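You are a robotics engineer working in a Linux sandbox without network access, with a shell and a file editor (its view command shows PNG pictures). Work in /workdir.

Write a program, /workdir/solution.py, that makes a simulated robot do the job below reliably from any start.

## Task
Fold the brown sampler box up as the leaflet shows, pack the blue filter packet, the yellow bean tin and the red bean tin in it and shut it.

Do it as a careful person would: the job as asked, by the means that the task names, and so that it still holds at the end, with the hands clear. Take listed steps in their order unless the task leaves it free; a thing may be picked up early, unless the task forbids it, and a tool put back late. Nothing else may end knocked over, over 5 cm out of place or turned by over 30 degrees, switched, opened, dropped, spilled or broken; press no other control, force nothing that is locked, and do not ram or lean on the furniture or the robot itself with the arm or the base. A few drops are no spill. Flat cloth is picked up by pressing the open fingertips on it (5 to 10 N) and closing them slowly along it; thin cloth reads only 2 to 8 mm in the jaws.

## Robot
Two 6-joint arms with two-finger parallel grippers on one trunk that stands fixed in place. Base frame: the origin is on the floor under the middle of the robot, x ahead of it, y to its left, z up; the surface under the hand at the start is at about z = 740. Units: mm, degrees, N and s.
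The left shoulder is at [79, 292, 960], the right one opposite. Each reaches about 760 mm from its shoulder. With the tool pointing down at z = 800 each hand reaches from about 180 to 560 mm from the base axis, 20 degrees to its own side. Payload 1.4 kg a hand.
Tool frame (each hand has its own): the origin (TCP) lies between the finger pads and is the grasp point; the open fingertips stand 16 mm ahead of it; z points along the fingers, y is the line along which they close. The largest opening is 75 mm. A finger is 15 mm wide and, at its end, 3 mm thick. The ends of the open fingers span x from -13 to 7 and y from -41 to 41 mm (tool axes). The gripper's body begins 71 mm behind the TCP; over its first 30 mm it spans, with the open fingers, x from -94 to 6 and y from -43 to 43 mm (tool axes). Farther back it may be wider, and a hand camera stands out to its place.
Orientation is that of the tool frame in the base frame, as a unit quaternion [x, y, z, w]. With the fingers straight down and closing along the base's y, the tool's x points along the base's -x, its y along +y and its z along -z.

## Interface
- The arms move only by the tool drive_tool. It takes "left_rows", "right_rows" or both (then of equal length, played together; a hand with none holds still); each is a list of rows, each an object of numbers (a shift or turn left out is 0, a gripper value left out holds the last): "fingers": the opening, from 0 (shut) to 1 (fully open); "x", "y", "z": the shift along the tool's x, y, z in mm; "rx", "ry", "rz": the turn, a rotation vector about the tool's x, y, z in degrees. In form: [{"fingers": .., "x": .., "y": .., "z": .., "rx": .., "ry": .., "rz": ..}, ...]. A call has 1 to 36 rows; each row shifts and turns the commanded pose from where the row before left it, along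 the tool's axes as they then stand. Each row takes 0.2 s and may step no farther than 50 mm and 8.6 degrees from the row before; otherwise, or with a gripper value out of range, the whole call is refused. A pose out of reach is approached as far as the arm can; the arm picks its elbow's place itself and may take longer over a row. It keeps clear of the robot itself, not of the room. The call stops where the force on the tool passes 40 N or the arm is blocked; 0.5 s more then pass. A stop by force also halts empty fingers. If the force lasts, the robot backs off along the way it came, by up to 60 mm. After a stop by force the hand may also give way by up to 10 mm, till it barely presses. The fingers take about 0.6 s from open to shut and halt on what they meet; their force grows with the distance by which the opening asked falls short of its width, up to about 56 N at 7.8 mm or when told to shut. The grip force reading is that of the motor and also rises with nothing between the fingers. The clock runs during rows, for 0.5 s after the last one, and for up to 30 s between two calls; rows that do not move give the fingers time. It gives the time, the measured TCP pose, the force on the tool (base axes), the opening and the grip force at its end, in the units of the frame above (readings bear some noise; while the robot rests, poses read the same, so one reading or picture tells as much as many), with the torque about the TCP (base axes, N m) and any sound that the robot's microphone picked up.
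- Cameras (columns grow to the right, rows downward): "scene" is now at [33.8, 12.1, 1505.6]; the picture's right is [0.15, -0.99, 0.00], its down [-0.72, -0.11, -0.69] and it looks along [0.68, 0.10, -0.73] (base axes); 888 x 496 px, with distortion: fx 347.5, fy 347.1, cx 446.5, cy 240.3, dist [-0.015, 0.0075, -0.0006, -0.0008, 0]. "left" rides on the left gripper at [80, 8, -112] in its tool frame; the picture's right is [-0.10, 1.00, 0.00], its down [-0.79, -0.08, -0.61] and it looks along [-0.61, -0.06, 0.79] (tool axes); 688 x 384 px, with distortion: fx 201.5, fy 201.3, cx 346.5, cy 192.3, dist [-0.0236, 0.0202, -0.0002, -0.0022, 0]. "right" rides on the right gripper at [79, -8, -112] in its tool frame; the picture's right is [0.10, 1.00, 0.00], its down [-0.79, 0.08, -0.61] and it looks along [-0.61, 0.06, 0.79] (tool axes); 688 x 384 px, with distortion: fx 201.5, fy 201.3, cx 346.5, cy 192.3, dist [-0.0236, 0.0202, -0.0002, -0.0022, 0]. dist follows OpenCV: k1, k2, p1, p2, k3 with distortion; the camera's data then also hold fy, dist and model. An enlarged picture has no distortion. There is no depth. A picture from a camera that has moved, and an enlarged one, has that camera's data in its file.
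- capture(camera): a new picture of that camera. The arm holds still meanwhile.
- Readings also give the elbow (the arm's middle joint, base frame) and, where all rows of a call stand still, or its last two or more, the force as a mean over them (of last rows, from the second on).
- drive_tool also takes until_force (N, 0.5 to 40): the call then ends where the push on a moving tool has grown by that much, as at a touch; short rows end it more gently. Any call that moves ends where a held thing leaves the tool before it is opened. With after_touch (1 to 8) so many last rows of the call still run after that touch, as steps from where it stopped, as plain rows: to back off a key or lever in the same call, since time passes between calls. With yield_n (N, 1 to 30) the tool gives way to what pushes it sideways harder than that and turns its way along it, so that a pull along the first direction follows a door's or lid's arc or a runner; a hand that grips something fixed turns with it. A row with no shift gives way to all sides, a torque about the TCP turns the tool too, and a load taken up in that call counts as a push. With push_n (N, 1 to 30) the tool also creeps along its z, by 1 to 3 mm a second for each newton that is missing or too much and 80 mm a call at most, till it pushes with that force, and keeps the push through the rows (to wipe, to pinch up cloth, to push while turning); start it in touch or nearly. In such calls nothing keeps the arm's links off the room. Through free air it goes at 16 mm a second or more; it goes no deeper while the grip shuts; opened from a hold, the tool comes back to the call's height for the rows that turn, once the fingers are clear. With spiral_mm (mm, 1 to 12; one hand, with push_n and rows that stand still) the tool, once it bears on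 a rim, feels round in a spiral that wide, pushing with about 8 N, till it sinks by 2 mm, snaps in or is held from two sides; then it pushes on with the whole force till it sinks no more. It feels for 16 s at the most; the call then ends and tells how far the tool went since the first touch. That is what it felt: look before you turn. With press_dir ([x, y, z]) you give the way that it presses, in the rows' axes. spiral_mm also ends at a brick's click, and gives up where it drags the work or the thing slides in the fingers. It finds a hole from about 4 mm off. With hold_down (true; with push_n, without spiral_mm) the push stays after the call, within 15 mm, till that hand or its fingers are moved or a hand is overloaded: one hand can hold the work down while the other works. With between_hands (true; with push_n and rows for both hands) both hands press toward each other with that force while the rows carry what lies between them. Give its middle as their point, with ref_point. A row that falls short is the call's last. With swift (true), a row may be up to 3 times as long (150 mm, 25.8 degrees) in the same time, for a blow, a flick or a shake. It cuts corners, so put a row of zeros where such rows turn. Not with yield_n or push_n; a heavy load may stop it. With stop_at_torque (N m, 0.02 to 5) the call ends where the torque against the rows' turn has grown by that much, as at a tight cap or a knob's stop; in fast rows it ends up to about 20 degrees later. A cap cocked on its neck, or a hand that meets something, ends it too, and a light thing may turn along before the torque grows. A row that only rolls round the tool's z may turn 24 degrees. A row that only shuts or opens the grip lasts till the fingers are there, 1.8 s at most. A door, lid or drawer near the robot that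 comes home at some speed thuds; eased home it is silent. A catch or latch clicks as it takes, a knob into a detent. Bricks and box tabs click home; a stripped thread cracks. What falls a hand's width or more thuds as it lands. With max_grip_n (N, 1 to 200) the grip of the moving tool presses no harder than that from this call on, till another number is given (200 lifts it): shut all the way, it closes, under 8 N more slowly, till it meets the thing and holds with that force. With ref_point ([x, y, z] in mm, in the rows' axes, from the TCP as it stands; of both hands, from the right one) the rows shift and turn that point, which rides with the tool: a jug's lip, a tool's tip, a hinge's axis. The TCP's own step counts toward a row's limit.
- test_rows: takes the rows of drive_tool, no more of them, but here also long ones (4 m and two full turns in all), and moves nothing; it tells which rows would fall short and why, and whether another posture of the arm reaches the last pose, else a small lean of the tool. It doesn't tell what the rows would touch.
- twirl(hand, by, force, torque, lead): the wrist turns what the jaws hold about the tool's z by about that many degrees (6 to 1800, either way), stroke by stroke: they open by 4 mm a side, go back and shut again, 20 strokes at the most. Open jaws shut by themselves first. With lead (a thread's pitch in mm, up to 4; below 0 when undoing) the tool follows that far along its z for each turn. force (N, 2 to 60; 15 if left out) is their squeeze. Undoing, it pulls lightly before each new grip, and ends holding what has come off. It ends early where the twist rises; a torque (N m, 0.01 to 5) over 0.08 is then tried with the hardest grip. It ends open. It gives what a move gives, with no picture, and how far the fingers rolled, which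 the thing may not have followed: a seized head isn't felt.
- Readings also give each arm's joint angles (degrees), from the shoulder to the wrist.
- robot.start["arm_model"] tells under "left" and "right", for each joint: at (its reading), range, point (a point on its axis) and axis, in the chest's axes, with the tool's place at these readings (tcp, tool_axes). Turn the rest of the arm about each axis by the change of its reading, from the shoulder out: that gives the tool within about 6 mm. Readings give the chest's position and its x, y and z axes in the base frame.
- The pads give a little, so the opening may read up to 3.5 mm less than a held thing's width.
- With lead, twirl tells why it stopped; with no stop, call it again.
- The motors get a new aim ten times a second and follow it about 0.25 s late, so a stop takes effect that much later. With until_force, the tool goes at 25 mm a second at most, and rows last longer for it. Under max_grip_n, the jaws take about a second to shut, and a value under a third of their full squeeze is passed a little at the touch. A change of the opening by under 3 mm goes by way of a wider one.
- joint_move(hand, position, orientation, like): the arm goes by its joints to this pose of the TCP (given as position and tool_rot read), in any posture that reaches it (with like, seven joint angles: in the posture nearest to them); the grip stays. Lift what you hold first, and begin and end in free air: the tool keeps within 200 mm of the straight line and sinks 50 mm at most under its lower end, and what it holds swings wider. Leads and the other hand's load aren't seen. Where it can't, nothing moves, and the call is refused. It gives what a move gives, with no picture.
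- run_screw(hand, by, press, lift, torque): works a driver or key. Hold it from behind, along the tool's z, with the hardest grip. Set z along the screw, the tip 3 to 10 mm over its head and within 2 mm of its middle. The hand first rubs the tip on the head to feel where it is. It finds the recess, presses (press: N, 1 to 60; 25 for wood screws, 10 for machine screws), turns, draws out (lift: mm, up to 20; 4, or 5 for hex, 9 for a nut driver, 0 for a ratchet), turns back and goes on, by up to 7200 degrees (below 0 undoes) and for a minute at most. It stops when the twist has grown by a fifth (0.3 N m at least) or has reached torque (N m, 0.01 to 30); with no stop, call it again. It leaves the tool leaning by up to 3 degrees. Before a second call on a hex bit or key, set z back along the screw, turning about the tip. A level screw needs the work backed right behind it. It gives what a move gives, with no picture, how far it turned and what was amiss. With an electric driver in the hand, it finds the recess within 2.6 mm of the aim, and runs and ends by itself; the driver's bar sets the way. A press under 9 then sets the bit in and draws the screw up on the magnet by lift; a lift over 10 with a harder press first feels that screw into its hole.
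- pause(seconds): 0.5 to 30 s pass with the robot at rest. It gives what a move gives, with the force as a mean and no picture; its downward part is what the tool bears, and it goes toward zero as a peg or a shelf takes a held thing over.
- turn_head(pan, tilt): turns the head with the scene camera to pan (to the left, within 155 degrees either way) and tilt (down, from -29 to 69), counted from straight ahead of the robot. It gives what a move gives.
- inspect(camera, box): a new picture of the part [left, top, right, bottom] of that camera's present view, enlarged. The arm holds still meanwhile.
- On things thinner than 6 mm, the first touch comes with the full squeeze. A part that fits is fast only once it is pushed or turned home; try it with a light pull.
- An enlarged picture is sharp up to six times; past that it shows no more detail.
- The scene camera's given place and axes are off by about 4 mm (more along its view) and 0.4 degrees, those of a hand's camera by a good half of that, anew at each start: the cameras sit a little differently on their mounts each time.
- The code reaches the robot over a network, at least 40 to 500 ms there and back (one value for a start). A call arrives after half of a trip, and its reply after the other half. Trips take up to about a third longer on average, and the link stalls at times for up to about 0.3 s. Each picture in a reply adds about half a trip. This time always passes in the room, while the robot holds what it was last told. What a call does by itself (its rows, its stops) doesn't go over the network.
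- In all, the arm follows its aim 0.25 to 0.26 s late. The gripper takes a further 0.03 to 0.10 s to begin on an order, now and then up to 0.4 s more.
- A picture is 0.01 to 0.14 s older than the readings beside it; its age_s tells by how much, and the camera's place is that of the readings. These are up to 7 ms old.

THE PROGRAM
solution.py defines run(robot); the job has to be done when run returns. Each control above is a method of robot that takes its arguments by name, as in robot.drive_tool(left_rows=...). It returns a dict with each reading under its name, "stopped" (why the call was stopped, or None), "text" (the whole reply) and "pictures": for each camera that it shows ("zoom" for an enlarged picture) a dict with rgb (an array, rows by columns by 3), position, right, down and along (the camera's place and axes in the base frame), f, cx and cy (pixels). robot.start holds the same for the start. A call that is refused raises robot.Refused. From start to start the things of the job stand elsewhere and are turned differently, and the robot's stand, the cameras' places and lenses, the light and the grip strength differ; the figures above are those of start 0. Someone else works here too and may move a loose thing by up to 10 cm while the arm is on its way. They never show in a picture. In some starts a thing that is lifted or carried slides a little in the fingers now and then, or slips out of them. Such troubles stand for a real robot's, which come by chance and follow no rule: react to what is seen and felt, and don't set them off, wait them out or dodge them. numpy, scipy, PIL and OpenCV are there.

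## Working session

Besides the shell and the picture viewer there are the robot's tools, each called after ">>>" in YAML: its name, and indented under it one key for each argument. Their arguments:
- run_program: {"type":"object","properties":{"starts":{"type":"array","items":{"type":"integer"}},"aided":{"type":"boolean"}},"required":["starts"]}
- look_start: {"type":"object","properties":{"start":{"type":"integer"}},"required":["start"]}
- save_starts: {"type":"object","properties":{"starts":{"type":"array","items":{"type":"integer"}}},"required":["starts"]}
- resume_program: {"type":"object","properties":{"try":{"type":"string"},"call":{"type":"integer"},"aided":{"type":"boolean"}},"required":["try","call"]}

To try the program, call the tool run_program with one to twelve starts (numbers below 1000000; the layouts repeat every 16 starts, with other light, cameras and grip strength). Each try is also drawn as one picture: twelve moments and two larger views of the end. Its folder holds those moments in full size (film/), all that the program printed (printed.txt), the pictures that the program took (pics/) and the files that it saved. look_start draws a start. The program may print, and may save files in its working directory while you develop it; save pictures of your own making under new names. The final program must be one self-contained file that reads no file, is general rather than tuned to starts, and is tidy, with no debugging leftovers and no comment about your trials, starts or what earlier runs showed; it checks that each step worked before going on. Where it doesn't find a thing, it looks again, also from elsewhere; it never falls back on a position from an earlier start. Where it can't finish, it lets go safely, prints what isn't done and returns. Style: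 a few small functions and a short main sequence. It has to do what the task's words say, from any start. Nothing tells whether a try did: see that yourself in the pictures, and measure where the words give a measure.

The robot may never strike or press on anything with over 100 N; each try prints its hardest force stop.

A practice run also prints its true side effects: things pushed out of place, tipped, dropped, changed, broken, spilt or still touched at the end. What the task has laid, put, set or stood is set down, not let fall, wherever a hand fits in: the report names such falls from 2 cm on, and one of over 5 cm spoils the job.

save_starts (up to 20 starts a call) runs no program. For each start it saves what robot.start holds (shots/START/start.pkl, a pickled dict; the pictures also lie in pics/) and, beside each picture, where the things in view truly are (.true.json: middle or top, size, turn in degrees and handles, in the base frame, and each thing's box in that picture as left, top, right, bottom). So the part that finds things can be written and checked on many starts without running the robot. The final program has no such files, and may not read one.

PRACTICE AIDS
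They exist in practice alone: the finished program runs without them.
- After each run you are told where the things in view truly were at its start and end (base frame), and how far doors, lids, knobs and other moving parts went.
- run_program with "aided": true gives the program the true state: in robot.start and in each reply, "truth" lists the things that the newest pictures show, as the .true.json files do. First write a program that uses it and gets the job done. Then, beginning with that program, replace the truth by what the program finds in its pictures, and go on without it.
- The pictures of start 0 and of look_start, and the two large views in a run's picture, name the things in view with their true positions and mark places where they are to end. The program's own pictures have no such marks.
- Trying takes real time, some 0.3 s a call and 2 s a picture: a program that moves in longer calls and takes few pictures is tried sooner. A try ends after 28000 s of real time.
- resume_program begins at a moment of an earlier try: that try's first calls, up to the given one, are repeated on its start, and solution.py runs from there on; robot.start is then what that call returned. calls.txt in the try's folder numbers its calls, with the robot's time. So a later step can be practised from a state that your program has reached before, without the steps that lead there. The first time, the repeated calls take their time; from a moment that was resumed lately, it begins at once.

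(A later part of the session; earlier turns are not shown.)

>>> run_program:
  starts: [96,97,98,99,100,101,102,104,105,106,107,108]
  aided: false

```text
start 96: the program ran to its end; ended at 1130 s after 682 calls; force stops 1, the hardest at 40 N; side effects: none; picture: runs/057_start96/film.png
truly, at the start (base frame, mm): brown sampler box middle [498.0, -94.0, 741.0], turned 160.0 degrees; blue filter packet middle [612.0, 196.0, 749.0], turned -138.0 degrees; brown sampler box inside top [497.0, -96.0, 743.0], turned 160.0 degrees; yellow bean tin middle [403.0, 151.0, 750.0], turned 87.0 degrees; red bean tin middle [701.0, 77.0, 750.0], turned -99.0 degrees; brown sampler box right back ear middle [352.0, -167.0, 741.0], turned to 0.0 degrees (shut 90.0, open 0.0); brown sampler box right side middle [391.0, -56.0, 741.0], turned to 0.0 degrees (shut 90.0, open 0.0); brown sampler box right lid wing middle [322.0, -281.0, 741.0], turned to 0.0 degrees (shut 90.0, open 0.0); brown sampler box back wall middle [458.0, -205.0, 741.0], turned to -0.0 degrees (shut 90.0, open 0.0); brown sampler box right front ear middle [431.0, 55.0, 741.0], turned to -0.0 degrees (shut 90.0, open 0.0); brown sampler box lid middle [420.0, -312.0, 741.0], turned to 0.0 degrees (shut 90.0, open 0.0); brown sampler box front wall middle [538.0, 17.0, 741.0], turned to -0.0 degrees (shut 90.0, open 0.0); brown sampler box inner wall middle [558.0, 73.0, 741.0], turned to -0.0 degrees (shut 90.0, open 0.0); brown sampler box wall top middle [548.0, 46.0, 741.0], turned to -0.0 degrees (shut 90.0, open 0.0); brown sampler box left back ear middle [565.0, -243.0, 741.0], turned to 0.0 degrees (shut 90.0, open 0.0); brown sampler box left side middle [605.0, -132.0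, 741.0], turned to 0.0 degrees (shut 90.0, open 0.0)
truly, at the end (base frame, mm): brown sampler box middle [422.0, 11.0, 741.0], turned -179.0 degrees; blue filter packet middle [388.0, 39.0, 752.0], turned -89.0 degrees; brown sampler box inside top [422.0, 9.0, 743.0], turned -179.0 degrees; yellow bean tin middle [459.0, 38.0, 753.0], turned 163.0 degrees; red bean tin middle [420.0, -31.0, 753.0], turned 161.0 degrees
truly, parts that move: brown sampler box right back ear turns from 90 (shut) to 0 (open) degrees: 0 at the start, -67 to 143.7 on the way, 85.7 at the end; brown sampler box right side turns from 90 (shut) to 0 (open) degrees: 0 at the start, 0 to 157.4 on the way, 89.6 at the end; brown sampler box right lid wing turns from 90 (shut) to 0 (open) degrees: 0 at the start, 0 to 165.1 on the way, 89.9 at the end; brown sampler box back wall turns from 90 (shut) to 0 (open) degrees: -0 at the start, -1.8 to 39.4 on the way, 39.4 at the end; brown sampler box right front ear turns from 90 (shut) to 0 (open) degrees: -0 at the start, -67.1 to 146.7 on the way, 89.6 at the end; brown sampler box lid turns from 90 (shut) to 0 (open) degrees: 0 at the start, -1.6 to 93.7 on the way, 93.7 at the end; brown sampler box front wall turns from 90 (shut) to 0 (open) degrees: -0 at the start, -0.3 to 91.1 on the way, 89.5 at the end; brown sampler box inner wall turns from 90 (shut) to 0 (open) degrees: -0 at the start, -0.3 to 110.1 on the way, 98.1 at the end

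start 97: the program ran to its end; ended at 1359 s after 749 calls; force stops 3, the hardest at 40 N; side effects: none; picture: runs/057_start97/film.png
truly, at the start (base frame, mm): brown sampler box middle [494.0, -131.0, 741.0], turned 155.0 degrees; blue filter packet middle [517.0, 203.0, 749.0], turned -158.0 degrees; brown sampler box inside top [494.0, -133.0, 743.0], turned 155.0 degrees; yellow bean tin middle [377.0, 123.0, 750.0], turned -130.0 degrees; red bean tin middle [712.0, 174.0, 750.0], turned -141.0 degrees; brown sampler box right back ear middle [343.0, -191.0, 741.0], turned to 0.0 degrees (shut 90.0, open 0.0); brown sampler box right side middle [392.0, -84.0, 741.0], turned to 0.0 degrees (shut 90.0, open 0.0); brown sampler box back wall middle [445.0, -239.0, 741.0], turned to -0.0 degrees (shut 90.0, open 0.0); brown sampler box right lid wing middle [303.0, -301.0, 741.0], turned to 0.0 degrees (shut 90.0, open 0.0); brown sampler box right front ear middle [441.0, 23.0, 741.0], turned to -0.0 degrees (shut 90.0, open 0.0); brown sampler box lid middle [398.0, -341.0, 741.0], turned to 0.0 degrees (shut 90.0, open 0.0); brown sampler box front wall middle [544.0, -24.0, 741.0], turned to -0.0 degrees (shut 90.0, open 0.0); brown sampler box wall top middle [557.0, 3.0, 741.0], turned to -0.0 degrees (shut 90.0, open 0.0); brown sampler box left back ear middle [548.0, -285.0, 741.0], turned to 0.0 degrees (shut 90.0, open 0.0); brown sampler box left side middle [597.0, -179.0, 741.0], turned to -0.0 degrees (shut 90.0, open 0.0); brown sampler box inner wall middle [569.0, 30.0, 741.0], turned to -0.0 degrees (shut 90.0, open 0.0)
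truly, at the end (base frame, mm): brown sampler box middle [435.0, 20.0, 741.0], turned -177.0 degrees; blue filter packet middle [404.0, 48.0, 752.0], turned -87.0 degrees; brown sampler box inside top [435.0, 18.0, 743.0], turned -177.0 degrees; yellow bean tin middle [470.0, 50.0, 753.0], turned -52.0 degrees; red bean tin middle [434.0, -20.0, 753.0], turned 132.0 degrees
truly, parts that move: brown sampler box right back ear turns from 90 (shut) to 0 (open) degrees: 0 at the start, -71.7 to 143.2 on the way, 84.8 at the end; brown sampler box right side turns from 90 (shut) to 0 (open) degrees: 0 at the start, 0 to 158.8 on the way, 89.6 at the end; brown sampler box back wall turns from 90 (shut) to 0 (open) degrees: -0 at the start, -1.9 to 90.5 on the way, 87.7 at the end; brown sampler box right lid wing turns from 90 (shut) to 0 (open) degrees: 0 at the start, 0 to 164.8 on the way, 89.9 at the end; brown sampler box right front ear turns from 90 (shut) to 0 (open) degrees: -0 at the start, -71.8 to 140.6 on the way, 89.6 at the end; brown sampler box lid turns from 90 (shut) to 0 (open) degrees: 0 at the start, -1.5 to 94.1 on the way, 94 at the end; brown sampler box front wall turns from 90 (shut) to 0 (open) degrees: -0 at the start, -0.4 to 90.9 on the way, 89.5 at the end; brown sampler box wall top turns from 90 (shut) to 0 (open) degrees: -0 at the start, -0.1 to 87 on the way, 80.7 at the end

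start 98: the program ran to its end; ended at 1062 s after 624 calls; force stops 0; side effects: none; picture: runs/057_start98/film.png
truly, at the start (base frame, mm): brown sampler box middle [390.0, -216.0, 741.0], turned -175.0 degrees; blue filter packet middle [563.0, 48.0, 749.0], turned -23.0 degrees; brown sampler box inside top [390.0, -217.0, 743.0], turned -175.0 degrees; yellow bean tin middle [298.0, 60.0, 750.0], turned 102.0 degrees; red bean tin middle [442.0, 153.0, 750.0], turned -61.0 degrees; brown sampler box right front ear middle [268.0, -108.0, 741.0], turned to -0.0 degrees (shut 90.0, open 0.0); brown sampler box front wall middle [380.0, -98.0, 741.0], turned to -0.0 degrees (shut 90.0, open 0.0); brown sampler box wall top middle [378.0, -68.0, 741.0], turned to -0.0 degrees (shut 90.0, open 0.0); brown sampler box right side middle [277.0, -225.0, 741.0], turned to 0.0 degrees (shut 90.0, open 0.0); brown sampler box inner wall middle [376.0, -39.0, 741.0], turned to -0.0 degrees (shut 90.0, open 0.0); brown sampler box left front ear middle [493.0, -89.0, 741.0], turned to -0.0 degrees (shut 90.0, open 0.0); brown sampler box left side middle [503.0, -207.0, 741.0], turned to 0.0 degrees (shut 90.0, open 0.0); brown sampler box right back ear middle [287.0, -342.0, 741.0], turned to 0.0 degrees (shut 90.0, open 0.0); brown sampler box back wall middle [400.0, -334.0, 741.0], turned to -0.0 degrees (shut 90.0, open 0.0); brown sampler box left back ear middle [512.0, -324.0, 741.0], turned to 0.0 degrees (shut 90.0, open 0.0); brown sampler box right lid wing middle [307.0, -458.0, 741.0], turned to 0.0 degrees (shut 90.0, open 0.0)
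truly, at the end (base frame, mm): brown sampler box middle [399.0, 20.0, 741.0], turned -178.0 degrees; blue filter packet middle [364.0, 49.0, 752.0], turned -89.0 degrees; brown sampler box inside top [399.0, 18.0, 743.0], turned -178.0 degrees; yellow bean tin middle [437.0, 50.0, 753.0], turned 44.0 degrees; red bean tin middle [401.0, -20.0, 753.0], turned -89.0 degrees
truly, parts that move: brown sampler box right front ear turns from 90 (shut) to 0 (open) degrees: -0 at the start, -55.1 to 147.7 on the way, 89.6 at the end; brown sampler box front wall turns from 90 (shut) to 0 (open) degrees: -0 at the start, -0.3 to 90.5 on the way, 89.5 at the end; brown sampler box wall top turns from 90 (shut) to 0 (open) degrees: -0 at the start, -0.1 to 86.7 on the way, 80.3 at the end; brown sampler box right side turns from 90 (shut) to 0 (open) degrees: 0 at the start, 0 to 153.7 on the way, 89.6 at the end; brown sampler box inner wall turns from 90 (shut) to 0 (open) degrees: -0 at the start, -0.2 to 110.3 on the way, 98.8 at the end; brown sampler box left front ear turns from 90 (shut) to 0 (open) degrees: -0 at the start, -27.9 to 146.2 on the way, 89.6 at the end; brown sampler box left side turns from 90 (shut) to 0 (open) degrees: 0 at the start, 0 to 146.8 on the way, 89.6 at the end; brown sampler box right back ear turns from 90 (shut) to 0 (open) degrees: 0 at the start, -55 to 141.6 on the way, 84.7 at the end

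start 99: the program ran to its end; ended at 1140 s after 646 calls; force stops 2, the hardest at 40 N; side effects: none; picture: runs/057_start99/film.png
truly, at the start (base frame, mm): brown sampler box middle [377.0, -251.0, 741.0], turned 153.0 degrees; blue filter packet middle [502.0, 27.0, 749.0], turned 120.0 degrees; brown sampler box inside top [376.0, -253.0, 743.0], turned 153.0 degrees; yellow bean tin middle [403.0, 25.0, 750.0], turned 164.0 degrees; red bean tin middle [424.0, 192.0, 750.0], turned -166.0 degrees; brown sampler box right side middle [276.0, -201.0, 741.0], turned to 0.0 degrees (shut 90.0, open 0.0); brown sampler box right back ear middle [223.0, -306.0, 741.0], turned to 0.0 degrees (shut 90.0, open 0.0); brown sampler box right front ear middle [328.0, -96.0, 741.0], turned to -0.0 degrees (shut 90.0, open 0.0); brown sampler box back wall middle [324.0, -357.0, 741.0], turned to -0.0 degrees (shut 90.0, open 0.0); brown sampler box front wall middle [430.0, -145.0, 741.0], turned to -0.0 degrees (shut 90.0, open 0.0); brown sampler box wall top middle [443.0, -119.0, 741.0], turned to -0.0 degrees (shut 90.0, open 0.0); brown sampler box left side middle [478.0, -302.0, 741.0], turned to -0.0 degrees (shut 90.0, open 0.0); brown sampler box inner wall middle [456.0, -92.0, 741.0], turned to -0.0 degrees (shut 90.0, open 0.0); brown sampler box left back ear middle [425.0, -407.0, 741.0], turned to 0.0 degrees (shut 90.0, open 0.0); brown sampler box left front ear middle [531.0, -197.0, 741.0], turned to -0.0 degrees (shut 90.0, open 0.0); brown sampler box right lid wing middle [180.0, -415.0, 741.0], turned to 0.0 degrees (shut 90.0, open 0.0)
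truly, at the end (base frame, mm): brown sampler box middle [382.0, 18.0, 741.0], turned -178.0 degrees; blue filter packet middle [348.0, 48.0, 752.0], turned 92.0 degrees; brown sampler box inside top [382.0, 17.0, 743.0], turned -178.0 degrees; yellow bean tin middle [421.0, 49.0, 753.0], turned -164.0 degrees; red bean tin middle [379.0, -22.0, 753.0], turned -179.0 degrees
truly, parts that move: brown sampler box right side turns from 90 (shut) to 0 (open) degrees: 0 at the start, 0 to 158.8 on the way, 89.6 at the end; brown sampler box right back ear turns from 90 (shut) to 0 (open) degrees: 0 at the start, -71.5 to 142.6 on the way, 85.1 at the end; brown sampler box right front ear turns from 90 (shut) to 0 (open) degrees: -0 at the start, -71.6 to 149.1 on the way, 89.6 at the end; brown sampler box back wall turns from 90 (shut) to 0 (open) degrees: -0 at the start, -2.2 to 39.2 on the way, 39.2 at the end; brown sampler box front wall turns from 90 (shut) to 0 (open) degrees: -0 at the start, -0.3 to 90.9 on the way, 89.5 at the end; brown sampler box wall top turns from 90 (shut) to 0 (open) degrees: -0 at the start, -0 to 97.1 on the way, 81.1 at the end; brown sampler box left side turns from 90 (shut) to 0 (open) degrees: -0 at the start, -0 to 147.1 on the way, 89.6 at the end; brown sampler box inner wall turns from 90 (shut) to 0 (open) degrees: -0 at the start, -0 to 109.4 on the way, 98 at the end

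start 100: the program ran to its end; ended at 1497 s after 728 calls; force stops 2, the hardest at 46 N; side effects: none; picture: runs/057_start100/film.png
truly, at the start (base frame, mm): brown sampler box middle [453.0, -129.0, 741.0], turned -171.0 degrees; blue filter packet middle [604.0, 277.0, 749.0], turned 0.0 degrees; brown sampler box inside top [453.0, -131.0, 743.0], turned -171.0 degrees; yellow bean tin middle [498.0, 206.0, 750.0], turned 37.0 degrees; red bean tin middle [607.0, 127.0, 750.0], turned -106.0 degrees; brown sampler box right front ear middle [322.0, -31.0, 741.0], turned to -0.0 degrees (shut 90.0, open 0.0); brown sampler box right side middle [341.0, -147.0, 741.0], turned to 0.0 degrees (shut 90.0, open 0.0); brown sampler box front wall middle [434.0, -12.0, 741.0], turned to -0.0 degrees (shut 90.0, open 0.0); brown sampler box wall top middle [429.0, 17.0, 741.0], turned to -0.0 degrees (shut 90.0, open 0.0); brown sampler box inner wall middle [424.0, 46.0, 741.0], turned to -0.0 degrees (shut 90.0, open 0.0); brown sampler box right back ear middle [360.0, -263.0, 741.0], turned to 0.0 degrees (shut 90.0, open 0.0); brown sampler box back wall middle [472.0, -246.0, 741.0], turned to -0.0 degrees (shut 90.0, open 0.0); brown sampler box left front ear middle [545.0, 5.0, 741.0], turned to -0.0 degrees (shut 90.0, open 0.0); brown sampler box left side middle [564.0, -111.0, 741.0], turned to 0.0 degrees (shut 90.0, open 0.0); brown sampler box right lid wing middle [389.0, -377.0, 741.0], turned to 0.0 degrees (shut 90.0, open 0.0); brown sampler box left back ear middle [583.0, -227.0, 741.0], turned to 0.0 degrees (shut 90.0, open 0.0)
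truly, at the end (base frame, mm): brown sampler box middle [413.0, 24.0, 741.0], turned 178.0 degrees; blue filter packet middle [378.0, 55.0, 752.0], turned 88.0 degrees; brown sampler box inside top [413.0, 22.0, 743.0], turned 178.0 degrees; yellow bean tin middle [453.0, 50.0, 753.0], turned 110.0 degrees; red bean tin middle [409.0, -18.0, 753.0], turned 179.0 degrees; brown sampler box wall top middle [416.0, 112.0, 795.0], turned to 80.8 degrees (shut 90.0, open 0.0)
truly, parts that move: brown sampler box right front ear turns from 90 (shut) to 0 (open) degrees: -0 at the start, -46.9 to 147.9 on the way, 89.6 at the end; brown sampler box right side turns from 90 (shut) to 0 (open) degrees: 0 at the start, 0 to 151.4 on the way, 89.6 at the end; brown sampler box front wall turns from 90 (shut) to 0 (open) degrees: -0 at the start, -1 to 91.1 on the way, 89.5 at the end; brown sampler box wall top turns from 90 (shut) to 0 (open) degrees: -0 at the start, -0 to 96.6 on the way, 80.8 at the end; brown sampler box inner wall turns from 90 (shut) to 0 (open) degrees: -0 at the start, -0.4 to 107.7 on the way, 98.3 at the end; brown sampler box right back ear turns from 90 (shut) to 0 (open) degrees: 0 at the start, -46.8 to 146.1 on the way, 84.8 at the end; brown sampler box back wall turns from 90 (shut) to 0 (open) degrees: -0 at the start, -1.5 to 39.5 on the way, 39.5 at the end; brown sampler box left front ear turns from 90 (shut) to 0 (open) degrees: -0 at the start, -31.2 to 144.5 on the way, 89.6 at the end

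start 101: the program ran to its end; ended at 1294 s after 625 calls; force stops 2, the hardest at 40 N; side effects: none; picture: runs/057_start101/film.png
truly, at the start (base frame, mm): brown sampler box middle [375.0, -151.0, 741.0], turned 173.0 degrees; blue filter packet middle [500.0, 128.0, 749.0], turned -45.0 degrees; brown sampler box inside top [374.0, -153.0, 743.0], turned 173.0 degrees; yellow bean tin middle [361.0, 109.0, 750.0], turned 153.0 degrees; red bean tin middle [603.0, 160.0, 750.0], turned -102.0 degrees; brown sampler box right side middle [262.0, -137.0, 741.0], turned to -0.0 degrees (shut 90.0, open 0.0); brown sampler box right front ear middle [278.0, -20.0, 741.0], turned to -0.0 degrees (shut 90.0, open 0.0); brown sampler box front wall middle [390.0, -34.0, 741.0], turned to -0.0 degrees (shut 90.0, open 0.0); brown sampler box right back ear middle [247.0, -253.0, 741.0], turned to 0.0 degrees (shut 90.0, open 0.0); brown sampler box back wall middle [359.0, -269.0, 741.0], turned to -0.0 degrees (shut 90.0, open 0.0); brown sampler box wall top middle [394.0, -4.0, 741.0], turned to -0.0 degrees (shut 90.0, open 0.0); brown sampler box left side middle [487.0, -166.0, 741.0], turned to -0.0 degrees (shut 90.0, open 0.0); brown sampler box inner wall middle [398.0, 25.0, 741.0], turned to -0.0 degrees (shut 90.0, open 0.0); brown sampler box left front ear middle [502.0, -50.0, 741.0], turned to -0.0 degrees (shut 90.0, open 0.0); brown sampler box left back ear middle [471.0, -283.0, 741.0], turned to 0.0 degrees (shut 90.0, open 0.0); brown sampler box right lid wing middle [242.0, -371.0, 741.0], turned to 0.0 degrees (shut 90.0, open 0.0)
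truly, at the end (base frame, mm): brown sampler box middle [384.0, 37.0, 741.0], turned -180.0 degrees; blue filter packet middle [347.0, 68.0, 752.0], turned -89.0 degrees; brown sampler box inside top [384.0, 36.0, 743.0], turned -180.0 degrees; yellow bean tin middle [423.0, 65.0, 753.0], turned -132.0 degrees; red bean tin middle [383.0, 0.0, 753.0], turned -162.0 degrees; brown sampler box wall top middle [384.0, 126.0, 795.0], turned to 80.7 degrees (shut 90.0, open 0.0); brown sampler box front wall middle [384.0, 129.0, 768.0], turned to 89.5 degrees (shut 90.0, open 0.0); brown sampler box inner wall middle [384.0, 122.0, 769.0], turned to 98.4 degrees (shut 90.0, open 0.0)
truly, parts that move: brown sampler box right side turns from 90 (shut) to 0 (open) degrees: -0 at the start, -0 to 155.7 on the way, 89.6 at the end; brown sampler box right front ear turns from 90 (shut) to 0 (open) degrees: -0 at the start, -61.6 to 146.6 on the way, 89.6 at the end; brown sampler box front wall turns from 90 (shut) to 0 (open) degrees: -0 at the start, -0.3 to 90.9 on the way, 89.5 at the end; brown sampler box right back ear turns from 90 (shut) to 0 (open) degrees: 0 at the start, -61.6 to 142.2 on the way, 85.6 at the end; brown sampler box back wall turns from 90 (shut) to 0 (open) degrees: -0 at the start, -0.5 to 39.3 on the way, 39.3 at the end; brown sampler box wall top turns from 90 (shut) to 0 (open) degrees: -0 at the start, -0 to 97.2 on the way, 80.7 at the end; brown sampler box left side turns from 90 (shut) to 0 (open) degrees: -0 at the start, -0 to 151.5 on the way, 89.7 at the end; brown sampler box inner wall turns from 90 (shut) to 0 (open) degrees: -0 at the start, -0 to 109.8 on the way, 98.4 at the end

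start 102: the program ran to its end; ended at 1079 s after 636 calls; force stops 1, the hardest at 40 N; side effects: none; picture: runs/057_start102/film.png
truly, at the start (base frame, mm): brown sampler box middle [429.0, -128.0, 741.0], turned 177.0 degrees; blue filter packet middle [647.0, -15.0, 749.0], turned -3.0 degrees; brown sampler box inside top [429.0, -130.0, 743.0], turned 177.0 degrees; yellow bean tin middle [262.0, 92.0, 750.0], turned 103.0 degrees; red bean tin middle [657.0, 79.0, 750.0], turned -140.0 degrees; brown sampler box right side middle [316.0, -122.0, 741.0], turned to 0.0 degrees (shut 90.0, open 0.0); brown sampler box right back ear middle [310.0, -239.0, 741.0], turned to 0.0 degrees (shut 90.0, open 0.0); brown sampler box back wall middle [423.0, -246.0, 741.0], turned to -0.0 degrees (shut 90.0, open 0.0); brown sampler box inner wall middle [439.0, 49.0, 741.0], turned to -0.0 degrees (shut 90.0, open 0.0); brown sampler box wall top middle [438.0, 20.0, 741.0], turned to -0.0 degrees (shut 90.0, open 0.0); brown sampler box right front ear middle [323.0, -5.0, 741.0], turned to -0.0 degrees (shut 90.0, open 0.0); brown sampler box right lid wing middle [313.0, -357.0, 741.0], turned to 0.0 degrees (shut 90.0, open 0.0); brown sampler box front wall middle [436.0, -10.0, 741.0], turned to -0.0 degrees (shut 90.0, open 0.0); brown sampler box lid middle [416.0, -359.0, 741.0], turned to 0.0 degrees (shut 90.0, open 0.0); brown sampler box left side middle [542.0, -135.0, 741.0], turned to 0.0 degrees (shut 90.0, open 0.0); brown sampler box left back ear middle [535.0, -252.0, 741.0], turned to 0.0 degrees (shut 90.0, open 0.0)
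truly, at the end (base frame, mm): brown sampler box middle [397.0, 25.0, 741.0], turned -175.0 degrees; blue filter packet middle [365.0, 53.0, 752.0], turned 96.0 degrees; brown sampler box inside top [398.0, 24.0, 743.0], turned -175.0 degrees; yellow bean tin middle [433.0, 56.0, 753.0], turned 169.0 degrees; red bean tin middle [398.0, -16.0, 753.0], turned -174.0 degrees; brown sampler box wall top middle [389.0, 113.0, 795.0], turned to 81.2 degrees (shut 90.0, open 0.0); leaflet middle [653.0, -407.0, 873.0], turned -95.0 degrees
truly, parts that move: brown sampler box right side turns from 90 (shut) to 0 (open) degrees: 0 at the start, 0 to 157.9 on the way, 89.6 at the end; brown sampler box right back ear turns from 90 (shut) to 0 (open) degrees: 0 at the start, -68.6 to 148.6 on the way, 88.5 at the end; brown sampler box back wall turns from 90 (shut) to 0 (open) degrees: -0 at the start, -1.6 to 39.4 on the way, 39.4 at the end; brown sampler box inner wall turns from 90 (shut) to 0 (open) degrees: -0 at the start, -0.3 to 111.5 on the way, 97.9 at the end; brown sampler box wall top turns from 90 (shut) to 0 (open) degrees: -0 at the start, -0 to 98.4 on the way, 81.2 at the end; brown sampler box right front ear turns from 90 (shut) to 0 (open) degrees: -0 at the start, -68.7 to 147.9 on the way, 89.6 at the end; brown sampler box right lid wing turns from 90 (shut) to 0 (open) degrees: 0 at the start, 0 to 164.8 on the way, 90.2 at the end; brown sampler box front wall turns from 90 (shut) to 0 (open) degrees: -0 at the start, -0.3 to 90.8 on the way, 89.5 at the end

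start 104: the program ran to its end; ended at 1212 s after 747 calls; force stops 1, the hardest at 46 N; side effects: none; picture: runs/057_start104/film.png
truly, at the start (base frame, mm): brown sampler box middle [452.0, -92.0, 741.0], turned 142.0 degrees; blue filter packet middle [680.0, 117.0, 749.0], turned 70.0 degrees; brown sampler box inside top [451.0, -94.0, 743.0], turned 142.0 degrees; yellow bean tin middle [563.0, 219.0, 750.0], turned -133.0 degrees; red bean tin middle [432.0, 173.0, 750.0], turned 125.0 degrees; brown sampler box right back ear middle [291.0, -117.0, 741.0], turned to 0.0 degrees (shut 90.0, open 0.0); brown sampler box right side middle [362.0, -23.0, 741.0], turned to 0.0 degrees (shut 90.0, open 0.0); brown sampler box back wall middle [380.0, -186.0, 741.0], turned to -0.0 degrees (shut 90.0, open 0.0); brown sampler box right lid wing middle [227.0, -216.0, 741.0], turned to 0.0 degrees (shut 90.0, open 0.0); brown sampler box right front ear middle [434.0, 70.0, 741.0], turned to -0.0 degrees (shut 90.0, open 0.0); brown sampler box lid middle [311.0, -276.0, 741.0], turned to -0.0 degrees (shut 90.0, open 0.0); brown sampler box left back ear middle [470.0, -255.0, 741.0], turned to 0.0 degrees (shut 90.0, open 0.0); brown sampler box front wall middle [524.0, 1.0, 741.0], turned to -0.0 degrees (shut 90.0, open 0.0); brown sampler box left side middle [542.0, -162.0, 741.0], turned to -0.0 degrees (shut 90.0, open 0.0); brown sampler box left lid wing middle [390.0, -341.0, 741.0], turned to 0.0 degrees (shut 90.0, open 0.0); brown sampler box wall top middle [542.0, 25.0, 741.0], turned to -0.0 degrees (shut 90.0, open 0.0)
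truly, at the end (base frame, mm): brown sampler box middle [464.0, 18.0, 742.0], turned -174.0 degrees; blue filter packet middle [530.0, 273.0, 749.0], turned 71.0 degrees; brown sampler box inside top [464.0, 16.0, 743.0], turned -174.0 degrees; yellow bean tin middle [439.0, 272.0, 750.0], turned -133.0 degrees; red bean tin middle [348.0, 275.0, 750.0], turned 126.0 degrees; brown sampler box right lid wing middle [409.0, -224.0, 762.0], turned to 91.2 degrees (shut 90.0, open 0.0); brown sampler box lid flap middle [501.0, -320.0, 742.0], turned to 0.7 degrees (shut 90.0, open 0.0)
truly, parts that move: brown sampler box right back ear turns from 90 (shut) to 0 (open) degrees: 0 at the start, -68.1 to 144.5 on the way, 85.7 at the end; brown sampler box right side turns from 90 (shut) to 0 (open) degrees: 0 at the start, 0 to 157.7 on the way, 89 at the end; brown sampler box back wall turns from 90 (shut) to 0 (open) degrees: -0 at the start, -1.9 to 0.7 on the way, -0 at the end; brown sampler box right lid wing turns from 90 (shut) to 0 (open) degrees: 0 at the start, 0 to 165 on the way, 91.2 at the end; brown sampler box right front ear turns from 90 (shut) to 0 (open) degrees: -0 at the start, -68.2 to 146.3 on the way, 89.6 at the end; brown sampler box lid turns from 90 (shut) to 0 (open) degrees: -0 at the start, -0.8 to 0.7 on the way, 0 at the end; brown sampler box left back ear turns from 90 (shut) to 0 (open) degrees: 0 at the start, -62.2 to 157.5 on the way, 92.2 at the end; brown sampler box front wall turns from 90 (shut) to 0 (open) degrees: -0 at the start, -0.3 to 90.8 on the way, 89.5 at the end
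Not done: lifting the far wing

start 105: the program ran to its end; ended at 1356 s after 780 calls; force stops 3, the hardest at 40 N; side effects: none; picture: runs/057_start105/film.png
truly, at the start (base frame, mm): brown sampler box middle [370.0, -31.0, 741.0], turned 152.0 degrees; blue filter packet middle [227.0, 332.0, 749.0], turned -118.0 degrees; brown sampler box inside top [369.0, -33.0, 743.0], turned 152.0 degrees; yellow bean tin middle [529.0, 209.0, 750.0], turned -116.0 degrees; red bean tin middle [225.0, 161.0, 750.0], turned 45.0 degrees; brown sampler box right side middle [270.0, 23.0, 741.0], turned to 0.0 degrees (shut 90.0, open 0.0); brown sampler box right back ear middle [215.0, -81.0, 741.0], turned to 0.0 degrees (shut 90.0, open 0.0); brown sampler box back wall middle [314.0, -135.0, 741.0], turned to -0.0 degrees (shut 90.0, open 0.0); brown sampler box right front ear middle [326.0, 126.0, 741.0], turned to -0.0 degrees (shut 90.0, open 0.0); brown sampler box front wall middle [426.0, 73.0, 741.0], turned to -0.0 degrees (shut 90.0, open 0.0); brown sampler box right lid wing middle [168.0, -189.0, 741.0], turned to 0.0 degrees (shut 90.0, open 0.0); brown sampler box wall top middle [440.0, 99.0, 741.0], turned to -0.0 degrees (shut 90.0, open 0.0); brown sampler box left side middle [470.0, -85.0, 741.0], turned to 0.0 degrees (shut 90.0, open 0.0); brown sampler box lid middle [260.0, -235.0, 741.0], turned to 0.0 degrees (shut 90.0, open 0.0); brown sampler box left back ear middle [414.0, -188.0, 741.0], turned to 0.0 degrees (shut 90.0, open 0.0); brown sampler box inner wall middle [454.0, 125.0, 741.0], turned to -0.0 degrees (shut 90.0, open 0.0)
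truly, at the end (base frame, mm): brown sampler box middle [391.0, 13.0, 741.0], turned -177.0 degrees; blue filter packet middle [352.0, 41.0, 752.0], turned -86.0 degrees; brown sampler box inside top [391.0, 11.0, 743.0], turned -177.0 degrees; yellow bean tin middle [427.0, 46.0, 753.0], turned -159.0 degrees; red bean tin middle [390.0, -25.0, 753.0], turned 18.0 degrees
truly, parts that move: brown sampler box right side turns from 90 (shut) to 0 (open) degrees: 0 at the start, 0 to 158 on the way, 89.6 at the end; brown sampler box right back ear turns from 90 (shut) to 0 (open) degrees: 0 at the start, -69 to 148.2 on the way, 88.5 at the end; brown sampler box back wall turns from 90 (shut) to 0 (open) degrees: -0 at the start, -2.1 to 39.7 on the way, 39.7 at the end; brown sampler box right front ear turns from 90 (shut) to 0 (open) degrees: -0 at the start, -69.1 to 148.6 on the way, 89.6 at the end; brown sampler box front wall turns from 90 (shut) to 0 (open) degrees: -0 at the start, -0.3 to 90.7 on the way, 89.5 at the end; brown sampler box right lid wing turns from 90 (shut) to 0 (open) degrees: 0 at the start, 0 to 165.5 on the way, 89.9 at the end; brown sampler box wall top turns from 90 (shut) to 0 (open) degrees: -0 at the start, -0.1 to 97.8 on the way, 81.1 at the end; brown sampler box left side turns from 90 (shut) to 0 (open) degrees: 0 at the start, 0 to 146.9 on the way, 89.7 at the end

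start 106: the program ran to its end; ended at 1028 s after 609 calls; force stops 0; side effects: none; picture: runs/057_start106/film.png
truly, at the start (base frame, mm): brown sampler box middle [314.0, -264.0, 741.0], turned 156.0 degrees; blue filter packet middle [545.0, 106.0, 749.0], turned -144.0 degrees; brown sampler box inside top [313.0, -265.0, 743.0], turned 156.0 degrees; yellow bean tin middle [235.0, 114.0, 750.0], turned 67.0 degrees; red bean tin middle [478.0, -42.0, 750.0], turned 164.0 degrees; brown sampler box right front ear middle [259.0, -110.0, 741.0], turned to -0.0 degrees (shut 90.0, open 0.0); brown sampler box front wall middle [362.0, -156.0, 741.0], turned to -0.0 degrees (shut 90.0, open 0.0); brown sampler box right side middle [210.0, -217.0, 741.0], turned to 0.0 degrees (shut 90.0, open 0.0); brown sampler box wall top middle [374.0, -128.0, 741.0], turned to -0.0 degrees (shut 90.0, open 0.0); brown sampler box inner wall middle [386.0, -101.0, 741.0], turned to -0.0 degrees (shut 90.0, open 0.0); brown sampler box left front ear middle [465.0, -203.0, 741.0], turned to -0.0 degrees (shut 90.0, open 0.0); brown sampler box left side middle [417.0, -310.0, 741.0], turned to -0.0 degrees (shut 90.0, open 0.0); brown sampler box right back ear middle [162.0, -325.0, 741.0], turned to 0.0 degrees (shut 90.0, open 0.0); brown sampler box back wall middle [265.0, -371.0, 741.0], turned to -0.0 degrees (shut 90.0, open 0.0); brown sampler box left back ear middle [369.0, -417.0, 741.0], turned to 0.0 degrees (shut 90.0, open 0.0); brown sampler box right lid wing middle [124.0, -436.0, 741.0], turned to 0.0 degrees (shut 90.0, open 0.0)
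truly, at the end (base frame, mm): brown sampler box middle [366.0, 29.0, 741.0], turned -179.0 degrees; blue filter packet middle [331.0, 58.0, 752.0], turned -90.0 degrees; brown sampler box inside top [366.0, 27.0, 743.0], turned -179.0 degrees; yellow bean tin middle [405.0, 57.0, 753.0], turned 143.0 degrees; red bean tin middle [365.0, -14.0, 753.0], turned 102.0 degrees; leaflet middle [597.0, -519.0, 873.0], turned -102.0 degrees; brown sampler box wall top middle [365.0, 117.0, 795.0], turned to 80.7 degrees (shut 90.0, open 0.0)
truly, parts that move: brown sampler box right front ear turns from 90 (shut) to 0 (open) degrees: -0 at the start, -71.6 to 146.4 on the way, 89.6 at the end; brown sampler box front wall turns from 90 (shut) to 0 (open) degrees: -0 at the start, -0.4 to 91.1 on the way, 89.5 at the end; brown sampler box right side turns from 90 (shut) to 0 (open) degrees: 0 at the start, 0 to 158.8 on the way, 89.6 at the end; brown sampler box wall top turns from 90 (shut) to 0 (open) degrees: -0 at the start, -0 to 97.1 on the way, 80.7 at the end; brown sampler box inner wall turns from 90 (shut) to 0 (open) degrees: -0 at the start, -0.1 to 112 on the way, 98.4 at the end; brown sampler box left front ear turns from 90 (shut) to 0 (open) degrees: -0 at the start, -66.9 to 148.3 on the way, 89.6 at the end; brown sampler box left side turns from 90 (shut) to 0 (open) degrees: -0 at the start, -0 to 157.3 on the way, 91.1 at the end; brown sampler box right back ear turns from 90 (shut) to 0 (open) degrees: 0 at the start, -71.5 to 141.5 on the way, 85.6 at the end

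start 107: the program ran to its end; ended at 1064 s after 605 calls; force stops 0; side effects: none; picture: runs/057_start107/film.png
truly, at the start (base frame, mm): brown sampler box middle [508.0, 17.0, 741.0], turned 168.0 degrees; blue filter packet middle [741.0, 184.0, 749.0], turned 130.0 degrees; brown sampler box inside top [508.0, 16.0, 743.0], turned 168.0 degrees; yellow bean tin middle [483.0, 330.0, 750.0], turned -110.0 degrees; red bean tin middle [691.0, 287.0, 750.0], turned -110.0 degrees; brown sampler box right back ear middle [373.0, -75.0, 741.0], turned to 0.0 degrees (shut 90.0, open 0.0); brown sampler box right side middle [397.0, 41.0, 741.0], turned to 0.0 degrees (shut 90.0, open 0.0); brown sampler box right lid wing middle [359.0, -191.0, 741.0], turned to 0.0 degrees (shut 90.0, open 0.0); brown sampler box right front ear middle [421.0, 156.0, 741.0], turned to -0.0 degrees (shut 90.0, open 0.0); brown sampler box back wall middle [484.0, -98.0, 741.0], turned to -0.0 degrees (shut 90.0, open 0.0); brown sampler box lid middle [461.0, -209.0, 741.0], turned to 0.0 degrees (shut 90.0, open 0.0); brown sampler box inner wall middle [544.0, 191.0, 741.0], turned to -0.0 degrees (shut 90.0, open 0.0); brown sampler box wall top middle [538.0, 162.0, 741.0], turned to -0.0 degrees (shut 90.0, open 0.0); brown sampler box front wall middle [532.0, 133.0, 741.0], turned to -0.0 degrees (shut 90.0, open 0.0); brown sampler box lid flap middle [438.0, -315.0, 741.0], turned to 0.0 degrees (shut 90.0, open 0.0); brown sampler box left back ear middle [594.0, -121.0, 741.0], turned to 0.0 degrees (shut 90.0, open 0.0)
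truly, at the end (base frame, mm): brown sampler box middle [425.0, 18.0, 741.0], turned -178.0 degrees; blue filter packet middle [390.0, 47.0, 752.0], turned 92.0 degrees; brown sampler box inside top [425.0, 16.0, 743.0], turned -178.0 degrees; yellow bean tin middle [462.0, 47.0, 753.0], turned -79.0 degrees; red bean tin middle [423.0, -19.0, 753.0], turned -154.0 degrees
truly, parts that move: brown sampler box right back ear turns from 90 (shut) to 0 (open) degrees: 0 at the start, -72.8 to 141.8 on the way, 84.8 at the end; brown sampler box right side turns from 90 (shut) to 0 (open) degrees: 0 at the start, 0 to 159.2 on the way, 89.7 at the end; brown sampler box right lid wing turns from 90 (shut) to 0 (open) degrees: 0 at the start, 0 to 166 on the way, 89.7 at the end; brown sampler box right front ear turns from 90 (shut) to 0 (open) degrees: -0 at the start, -72.8 to 144.5 on the way, 89.6 at the end; brown sampler box back wall turns from 90 (shut) to 0 (open) degrees: -0 at the start, -1 to 39.3 on the way, 39.3 at the end; brown sampler box lid turns from 90 (shut) to 0 (open) degrees: 0 at the start, -1.6 to 94.4 on the way, 94.4 at the end; brown sampler box inner wall turns from 90 (shut) to 0 (open) degrees: -0 at the start, -0.1 to 111.1 on the way, 97.2 at the end; brown sampler box wall top turns from 90 (shut) to 0 (open) degrees: -0 at the start, -0.1 to 97.5 on the way, 81.9 at the end

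start 108: the program ran to its end; ended at 1118 s after 669 calls; force stops 5, the hardest at 40 N; side effects: none; picture: runs/057_start108/film.png
truly, at the start (base frame, mm): brown sampler box middle [425.0, -200.0, 741.0], turned -176.0 degrees; blue filter packet middle [542.0, 58.0, 749.0], turned -2.0 degrees; brown sampler box inside top [426.0, -201.0, 743.0], turned -176.0 degrees; yellow bean tin middle [374.0, 129.0, 750.0], turned 44.0 degrees; red bean tin middle [466.0, 146.0, 750.0], turned 13.0 degrees; brown sampler box right side middle [313.0, -207.0, 741.0], turned to -0.0 degrees (shut 90.0, open 0.0); brown sampler box right front ear middle [305.0, -90.0, 741.0], turned to -0.0 degrees (shut 90.0, open 0.0); brown sampler box front wall middle [418.0, -82.0, 741.0], turned to -0.0 degrees (shut 90.0, open 0.0); brown sampler box wall top middle [416.0, -52.0, 741.0], turned to -0.0 degrees (shut 90.0, open 0.0); brown sampler box inner wall middle [414.0, -22.0, 741.0], turned to -0.0 degrees (shut 90.0, open 0.0); brown sampler box right back ear middle [320.0, -324.0, 741.0], turned to 0.0 degrees (shut 90.0, open 0.0); brown sampler box back wall middle [433.0, -318.0, 741.0], turned to -0.0 degrees (shut 90.0, open 0.0); brown sampler box left side middle [538.0, -192.0, 741.0], turned to 0.0 degrees (shut 90.0, open 0.0); brown sampler box left front ear middle [531.0, -75.0, 741.0], turned to -0.0 degrees (shut 90.0, open 0.0); brown sampler box left back ear middle [546.0, -310.0, 741.0], turned to 0.0 degrees (shut 90.0, open 0.0); brown sampler box right lid wing middle [338.0, -441.0, 741.0], turned to 0.0 degrees (shut 90.0, open 0.0)
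truly, at the end (base frame, mm): brown sampler box middle [432.0, 22.0, 741.0], turned -179.0 degrees; blue filter packet middle [399.0, 52.0, 752.0], turned 90.0 degrees; brown sampler box inside top [432.0, 20.0, 743.0], turned -179.0 degrees; yellow bean tin middle [471.0, 50.0, 753.0], turned 90.0 degrees; red bean tin middle [432.0, -19.0, 753.0], turned -121.0 degrees
truly, parts that move: brown sampler box right side turns from 90 (shut) to 0 (open) degrees: -0 at the start, -0 to 159.1 on the way, 89.6 at the end; brown sampler box right front ear turns from 90 (shut) to 0 (open) degrees: -0 at the start, -72.7 to 138.7 on the way, 89.6 at the end; brown sampler box front wall turns from 90 (shut) to 0 (open) degrees: -0 at the start, -0.2 to 90.8 on the way, 89.6 at the end; brown sampler box wall top turns from 90 (shut) to 0 (open) degrees: -0 at the start, -0 to 91.5 on the way, 80.4 at the end; brown sampler box inner wall turns from 90 (shut) to 0 (open) degrees: -0 at the start, -0.2 to 108.6 on the way, 98.7 at the end; brown sampler box right back ear turns from 90 (shut) to 0 (open) degrees: 0 at the start, -72.6 to 145.4 on the way, 86.7 at the end; brown sampler box back wall turns from 90 (shut) to 0 (open) degrees: -0 at the start, -1 to 39.3 on the way, 39.3 at the end; brown sampler box left side turns from 90 (shut) to 0 (open) degrees: 0 at the start, 0 to 157.7 on the way, 90.9 at the end
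```

```bash
cd /workdir; python3 summ.py 057 2>&1 | cut -c1-520; grep -h "TROUBLE" runs/057*/log.txt | cut -d' ' -f2- | cut -c1-70 | sort | uniq -c;  grep -n "force on the tool" runs/057*/log.txt | grep TEXT | cut -c6-80
```

```text
start96 h419 sett-y sett-b sett-r plac ^nw1 ^nw10 ^nw20 ^nw30 nw=47 nw=93 ^fw14 ^fw26 fw=89 ^I6 ^I14 ^I21 ffe=87 nfe=5 nfe=88 F91/80/99 nbe=69 nbe=87 fbe=94 movi ^nwi0!((right hand): force on too) ^nwi0 ^nwi0 ^nwi3 ^nwi6 ^nwi23 nwi=87 ^fwi6 ^fwi30 fwi=92 ^flap9 ^flap26 flap=77 lift:B14/L0/f77 rais:B40/L0/f77 pack-b pack-y pack-r shut:B90/L93/f77
start97 h410 sett-y sett-b sett-r plac ^nw5 ^nw20 ^nw30 nw=47 nw=79 nw=93 ^fw12 ^fw20 ^fw26!((right hand): force on too) fw=85 fw=89 ^I5 ^I14 ^I18 ^I29 ffe=90 nfe=6 nfe=82 F90/80/99 nbe=5 nbe=84 fbe=94 movi ^nwi0 ^nwi0 ^nwi0 ^nwi2 ^nwi16 ^nwi29 nwi=91 ^fwi19 ^fwi30 fwi=92 ^flap15 ^flap32 flap=81 lift:B15/L0/f81 rais:B41/L-3/f81 pack-b pack-y pack-r shut:B90/L93/f81
start98 h389 sett-y sett-r sett-b plac ^nw3 ^nw15 ^nw26 nw=47 nw=90 ^fw14 ^fw31 fw=87 ^I6 ^I12 ^I16 ^I30 ffe=86 nfe=4 nfe=88 F90/82/100 nbe=81 nbe=83 fbe=94 movi ^nwi8 ^nwi24 nwi=92 ^fwi6 ^fwi28 fwi=92 ^flap4 ^flap24 flap=79 lift:B14/L-1/f79 rais:B40/L0/f79 pack-b pack-y pack-r shut:B89/L90/f79
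start99 h385 sett-r sett-y sett-b plac ^nw7 ^nw20 ^nw30 nw=46 nw=94 ^fw13 ^fw25 fw=56 fw=89 ^I7 ^I16 ^I20 ffe=90 nfe=5 nfe=88 F90/81/99 nbe=5 nbe=77 nbe=86 fbe=95 movi ^nwi7 ^nwi7!((right hand): force on too) ^nwi25 nwi=93 ^fwi13 ^fwi29 fwi=94 ^flap10 ^flap28 flap=80 lift:B15/L-3/f80 rais:B41/L-1/f80 pack-b pack-y pack-r shut:B89/L91/f80
start100 h416 sett-y sett-b sett-r plac ^nw0 ^nw0 ^nw0 ^nw0 ^nw15!((right hand): force on too) ^nw25 nw=47 nw=90 ^fw14 ^fw31 fw=88 ^I3 ^I11 ^I18 ^I20 ffe=87 nfe=3 nfe=89 F91/80/100 nbe=84 fbe=93 movi ^nwi0 ^nwi3 ^nwi18 ^nwi32 nwi=93 ^fwi13 ^fwi23!((right hand): force on too) fwi=17!(far wing is not in fingers) ^fwi31 fwi=93 ^flap3 ^flap24 flap=81 lift:B16/L-3/f81 rais:B40/L-2/f81 pack-b pack-y pack-r!(red bean tin is not in fin) pack-r shut:B89/L90/f81
start101 h385 sett-y sett-b sett-r plac ^nw15 ^nw27 nw=47 nw=92 ^fw16 ^fw32 fw=90 ^I7 ^I13 ^I16 ^I20 ffe=87 nfe=4 nfe=88 F90/80/99 nbe=85 fbe=94 movi ^nwi0!((right hand): force on too) ^nwi0!((right hand): force on too) ^nwi6 ^nwi25 nwi=88 ^fwi17 ^fwi31 fwi=93 ^flap16 ^flap29 flap=79 lift:B15/L-2/f79 rais:B40/L-1/f79 pack-b pack-y pack-r shut:B89/L90/f79
start102 h385 sett-y sett-r sett-b sett-b sett-b plac ^nw0!(box has moved) ^nw9 ^nw23 nw=46 nw=90 ^fw16 ^fw32 fw=93 ^I7 ^I13 ^I19 ffe=88 nfe=5 nfe=88 F91/80/99 nbe=76 nbe=89 fbe=93 movi ^nwi19 ^nwi32 nwi=90 ^fwi21 ^fwi34 fwi=90 ^flap18 ^flap32 flap=76 lift:B14/L-2/f76 rais:B39/L0/f76 pack-b pack-y pack-r shut:B89/L93/f76
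start104 h416 sett-r sett-y sett-b plac ^nw4 ^nw4 ^nw21 ^nw32 nw=47 nw=94 ^fw13 ^fw24 fw=93 ^I5 ^I12 ^I19 ^I28!((left hand): force on tool) ffe=84 nfe=5 nfe=88 F89/81/99 nbe=88 fbe=93 movi ^nwi14 ^nwi28 nwi=48!(a hand fell short) nwi=49!(a hand fell short) nwi=49!(a hand fell short) nwi=91 ^fwi0 ^fwi0 ^fwi0 ^fwi0 ^fwi0 ^fwi0 ^fwi0 ^fwi0 ^fwi0 ^fwi0 ^fwi0 ^fwi0 ^fwi0 ^fwi0 ^fwi0 ^fwi0 GIVEUP
start105 h378 sett-b sett-r sett-y plac ^nw5 ^nw15 ^nw21 ^nw26 nw=48 nw=79 nw=94 ^fw12 ^fw24 fw=88 ^I6 ^I9 ^I11 ^I12 ^I14 ^I14 ^I16 ^I22 ffe=88 nfe=5 nfe=88 F89/80/99 nbe=81 nbe=90 fbe=94 movi ^nwi-1 ^nwi1 ^nwi15 ^nwi15!((right hand): force on too) ^nwi24 nwi=91 ^fwi1!((right hand): force on too) ^fwi9 ^fwi24 fwi=91 ^flap3 ^flap19 ^flap32 flap=78 lift:B15/L0/f78 rais:B41/L0/f78 pack-b pack-y pack-r shut:B91/L92/f78
start106 h369 sett-y sett-b sett-r plac ^fw10 ^fw25 fw=50 ^nw14 ^nw25 nw=94 fw=95 ^I6 ^I11 ^I14 ^I19 ffe=88 nfe=5 nfe=87 F90/80/99 nbe=5 nbe=85 fbe=94 movi ^nwi4 ^nwi24 nwi=92 ^fwi9 ^fwi10 ^fwi29 fwi=93 ^flap9 ^flap26 flap=78 lift:B15/L-4/f78 rais:B39/L0/f78 pack-b pack-y pack-r shut:B89/L89/f78
start107 h416 sett-r sett-b sett-b plac ^nw3 ^nw19 ^nw30 nw=47 nw=94 ^fw15 ^fw32 fw=95 ^I8 ^I15 ^I20 ffe=90 nfe=5 nfe=86 F90/80/99 nbe=5 nbe=83 fbe=94 movi ^nwi-2 ^nwi17 ^nwi27 nwi=91 ^fwi9 ^fwi30 fwi=92 ^flap10 ^flap29 flap=79 lift:B14/L-2/f79 rais:B41/L-1/f79 pack-b pack-y pack-r shut:B90/L94/f79
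start108 h425 sett-y sett-r sett-b plac ^nw15 ^nw28 nw=47 nw=94 ^fw14 ^fw30 fw=94 ^I4 ^I12 ^I23!((left hand): force on tool) ffe=-6 ffe=88 nfe=5 nfe=81 F90/80/99 nbe=6 nbe=88 fbe=95 movi ^nwi0 ^nwi18 ^nwi17!((right hand): force on too) ^nwi32 nwi=91 ^fwi21 ^fwi35 fwi=52 fwi=93 ^flap8 ^flap26 flap=79 lift:B15/L0/f79 rais:B40/L0/f79 pack-b pack-y pack-r shut:B89/L92/f79
      3 TROUBLE a hand fell short
      6 TROUBLE stopped in row 1 (right hand): the force on the tool passed it
      1 TROUBLE stopped in row 3 (right hand): the force on the tool passed it
      2 TROUBLE stopped in row 5 (right hand): the force on the tool passed it
      2 TROUBLE stopped in row 6 (left hand): the force on the tool passed its
      1 TROUBLE stopped in row 6 (right hand): the force on the tool passed it
      1 TROUBLE the box has moved
      1 TROUBLE the far wing is not in the fingers
      1 TROUBLE the red bean tin is not in the fingers
057_start100/log.txt:133:154   TEXT ['stopped in row 5 (right hand): the fo
057_start100/log.txt:472:514   TEXT ['stopped in row 5 (right hand): the fo
057_start101/log.txt:321:362   TEXT ['stopped in row 1 (right hand): the fo
057_start101/log.txt:337:375   TEXT ['stopped in row 1 (right hand): the fo
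057_start102/log.txt:378:420   TEXT ['stopped in row 1 (left hand): the for
057_start104/log.txt:263:294   TEXT ['stopped in row 6 (left hand): the for
057_start105/log.txt:157:182   TEXT ['stopped in row 1 (left hand): the for
057_start105/log.txt:468:515   TEXT ['stopped in row 1 (right hand): the fo
057_start105/log.txt:512:560   TEXT ['stopped in row 3 (right hand): the fo
057_start108/log.txt:223:254   TEXT ['stopped in row 6 (left hand): the for
057_start108/log.txt:241:271   TEXT ['stopped in row 17 (right hand): the f
057_start108/log.txt:362:403   TEXT ['stopped in row 1 (right hand): the fo
057_start108/log.txt:445:490   TEXT ['stopped in row 1 (left hand): the for
057_start108/log.txt:466:515   TEXT ['stopped in row 1 (left hand): the for
057_start96/log.txt:347:390   TEXT ['stopped in row 1 (right hand): the for
057_start97/log.txt:139:164   TEXT ['stopped in row 1 (left hand): the forc
057_start97/log.txt:210:240   TEXT ['stopped in row 6 (right hand): the for
057_start97/log.txt:232:262   TEXT ['stopped in row 1 (left hand): the forc
057_start99/log.txt:181:210   TEXT ['stopped in row 1 (left hand): the forc
057_start99/log.txt:363:411   TEXT ['stopped in row 1 (right hand): the for
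```

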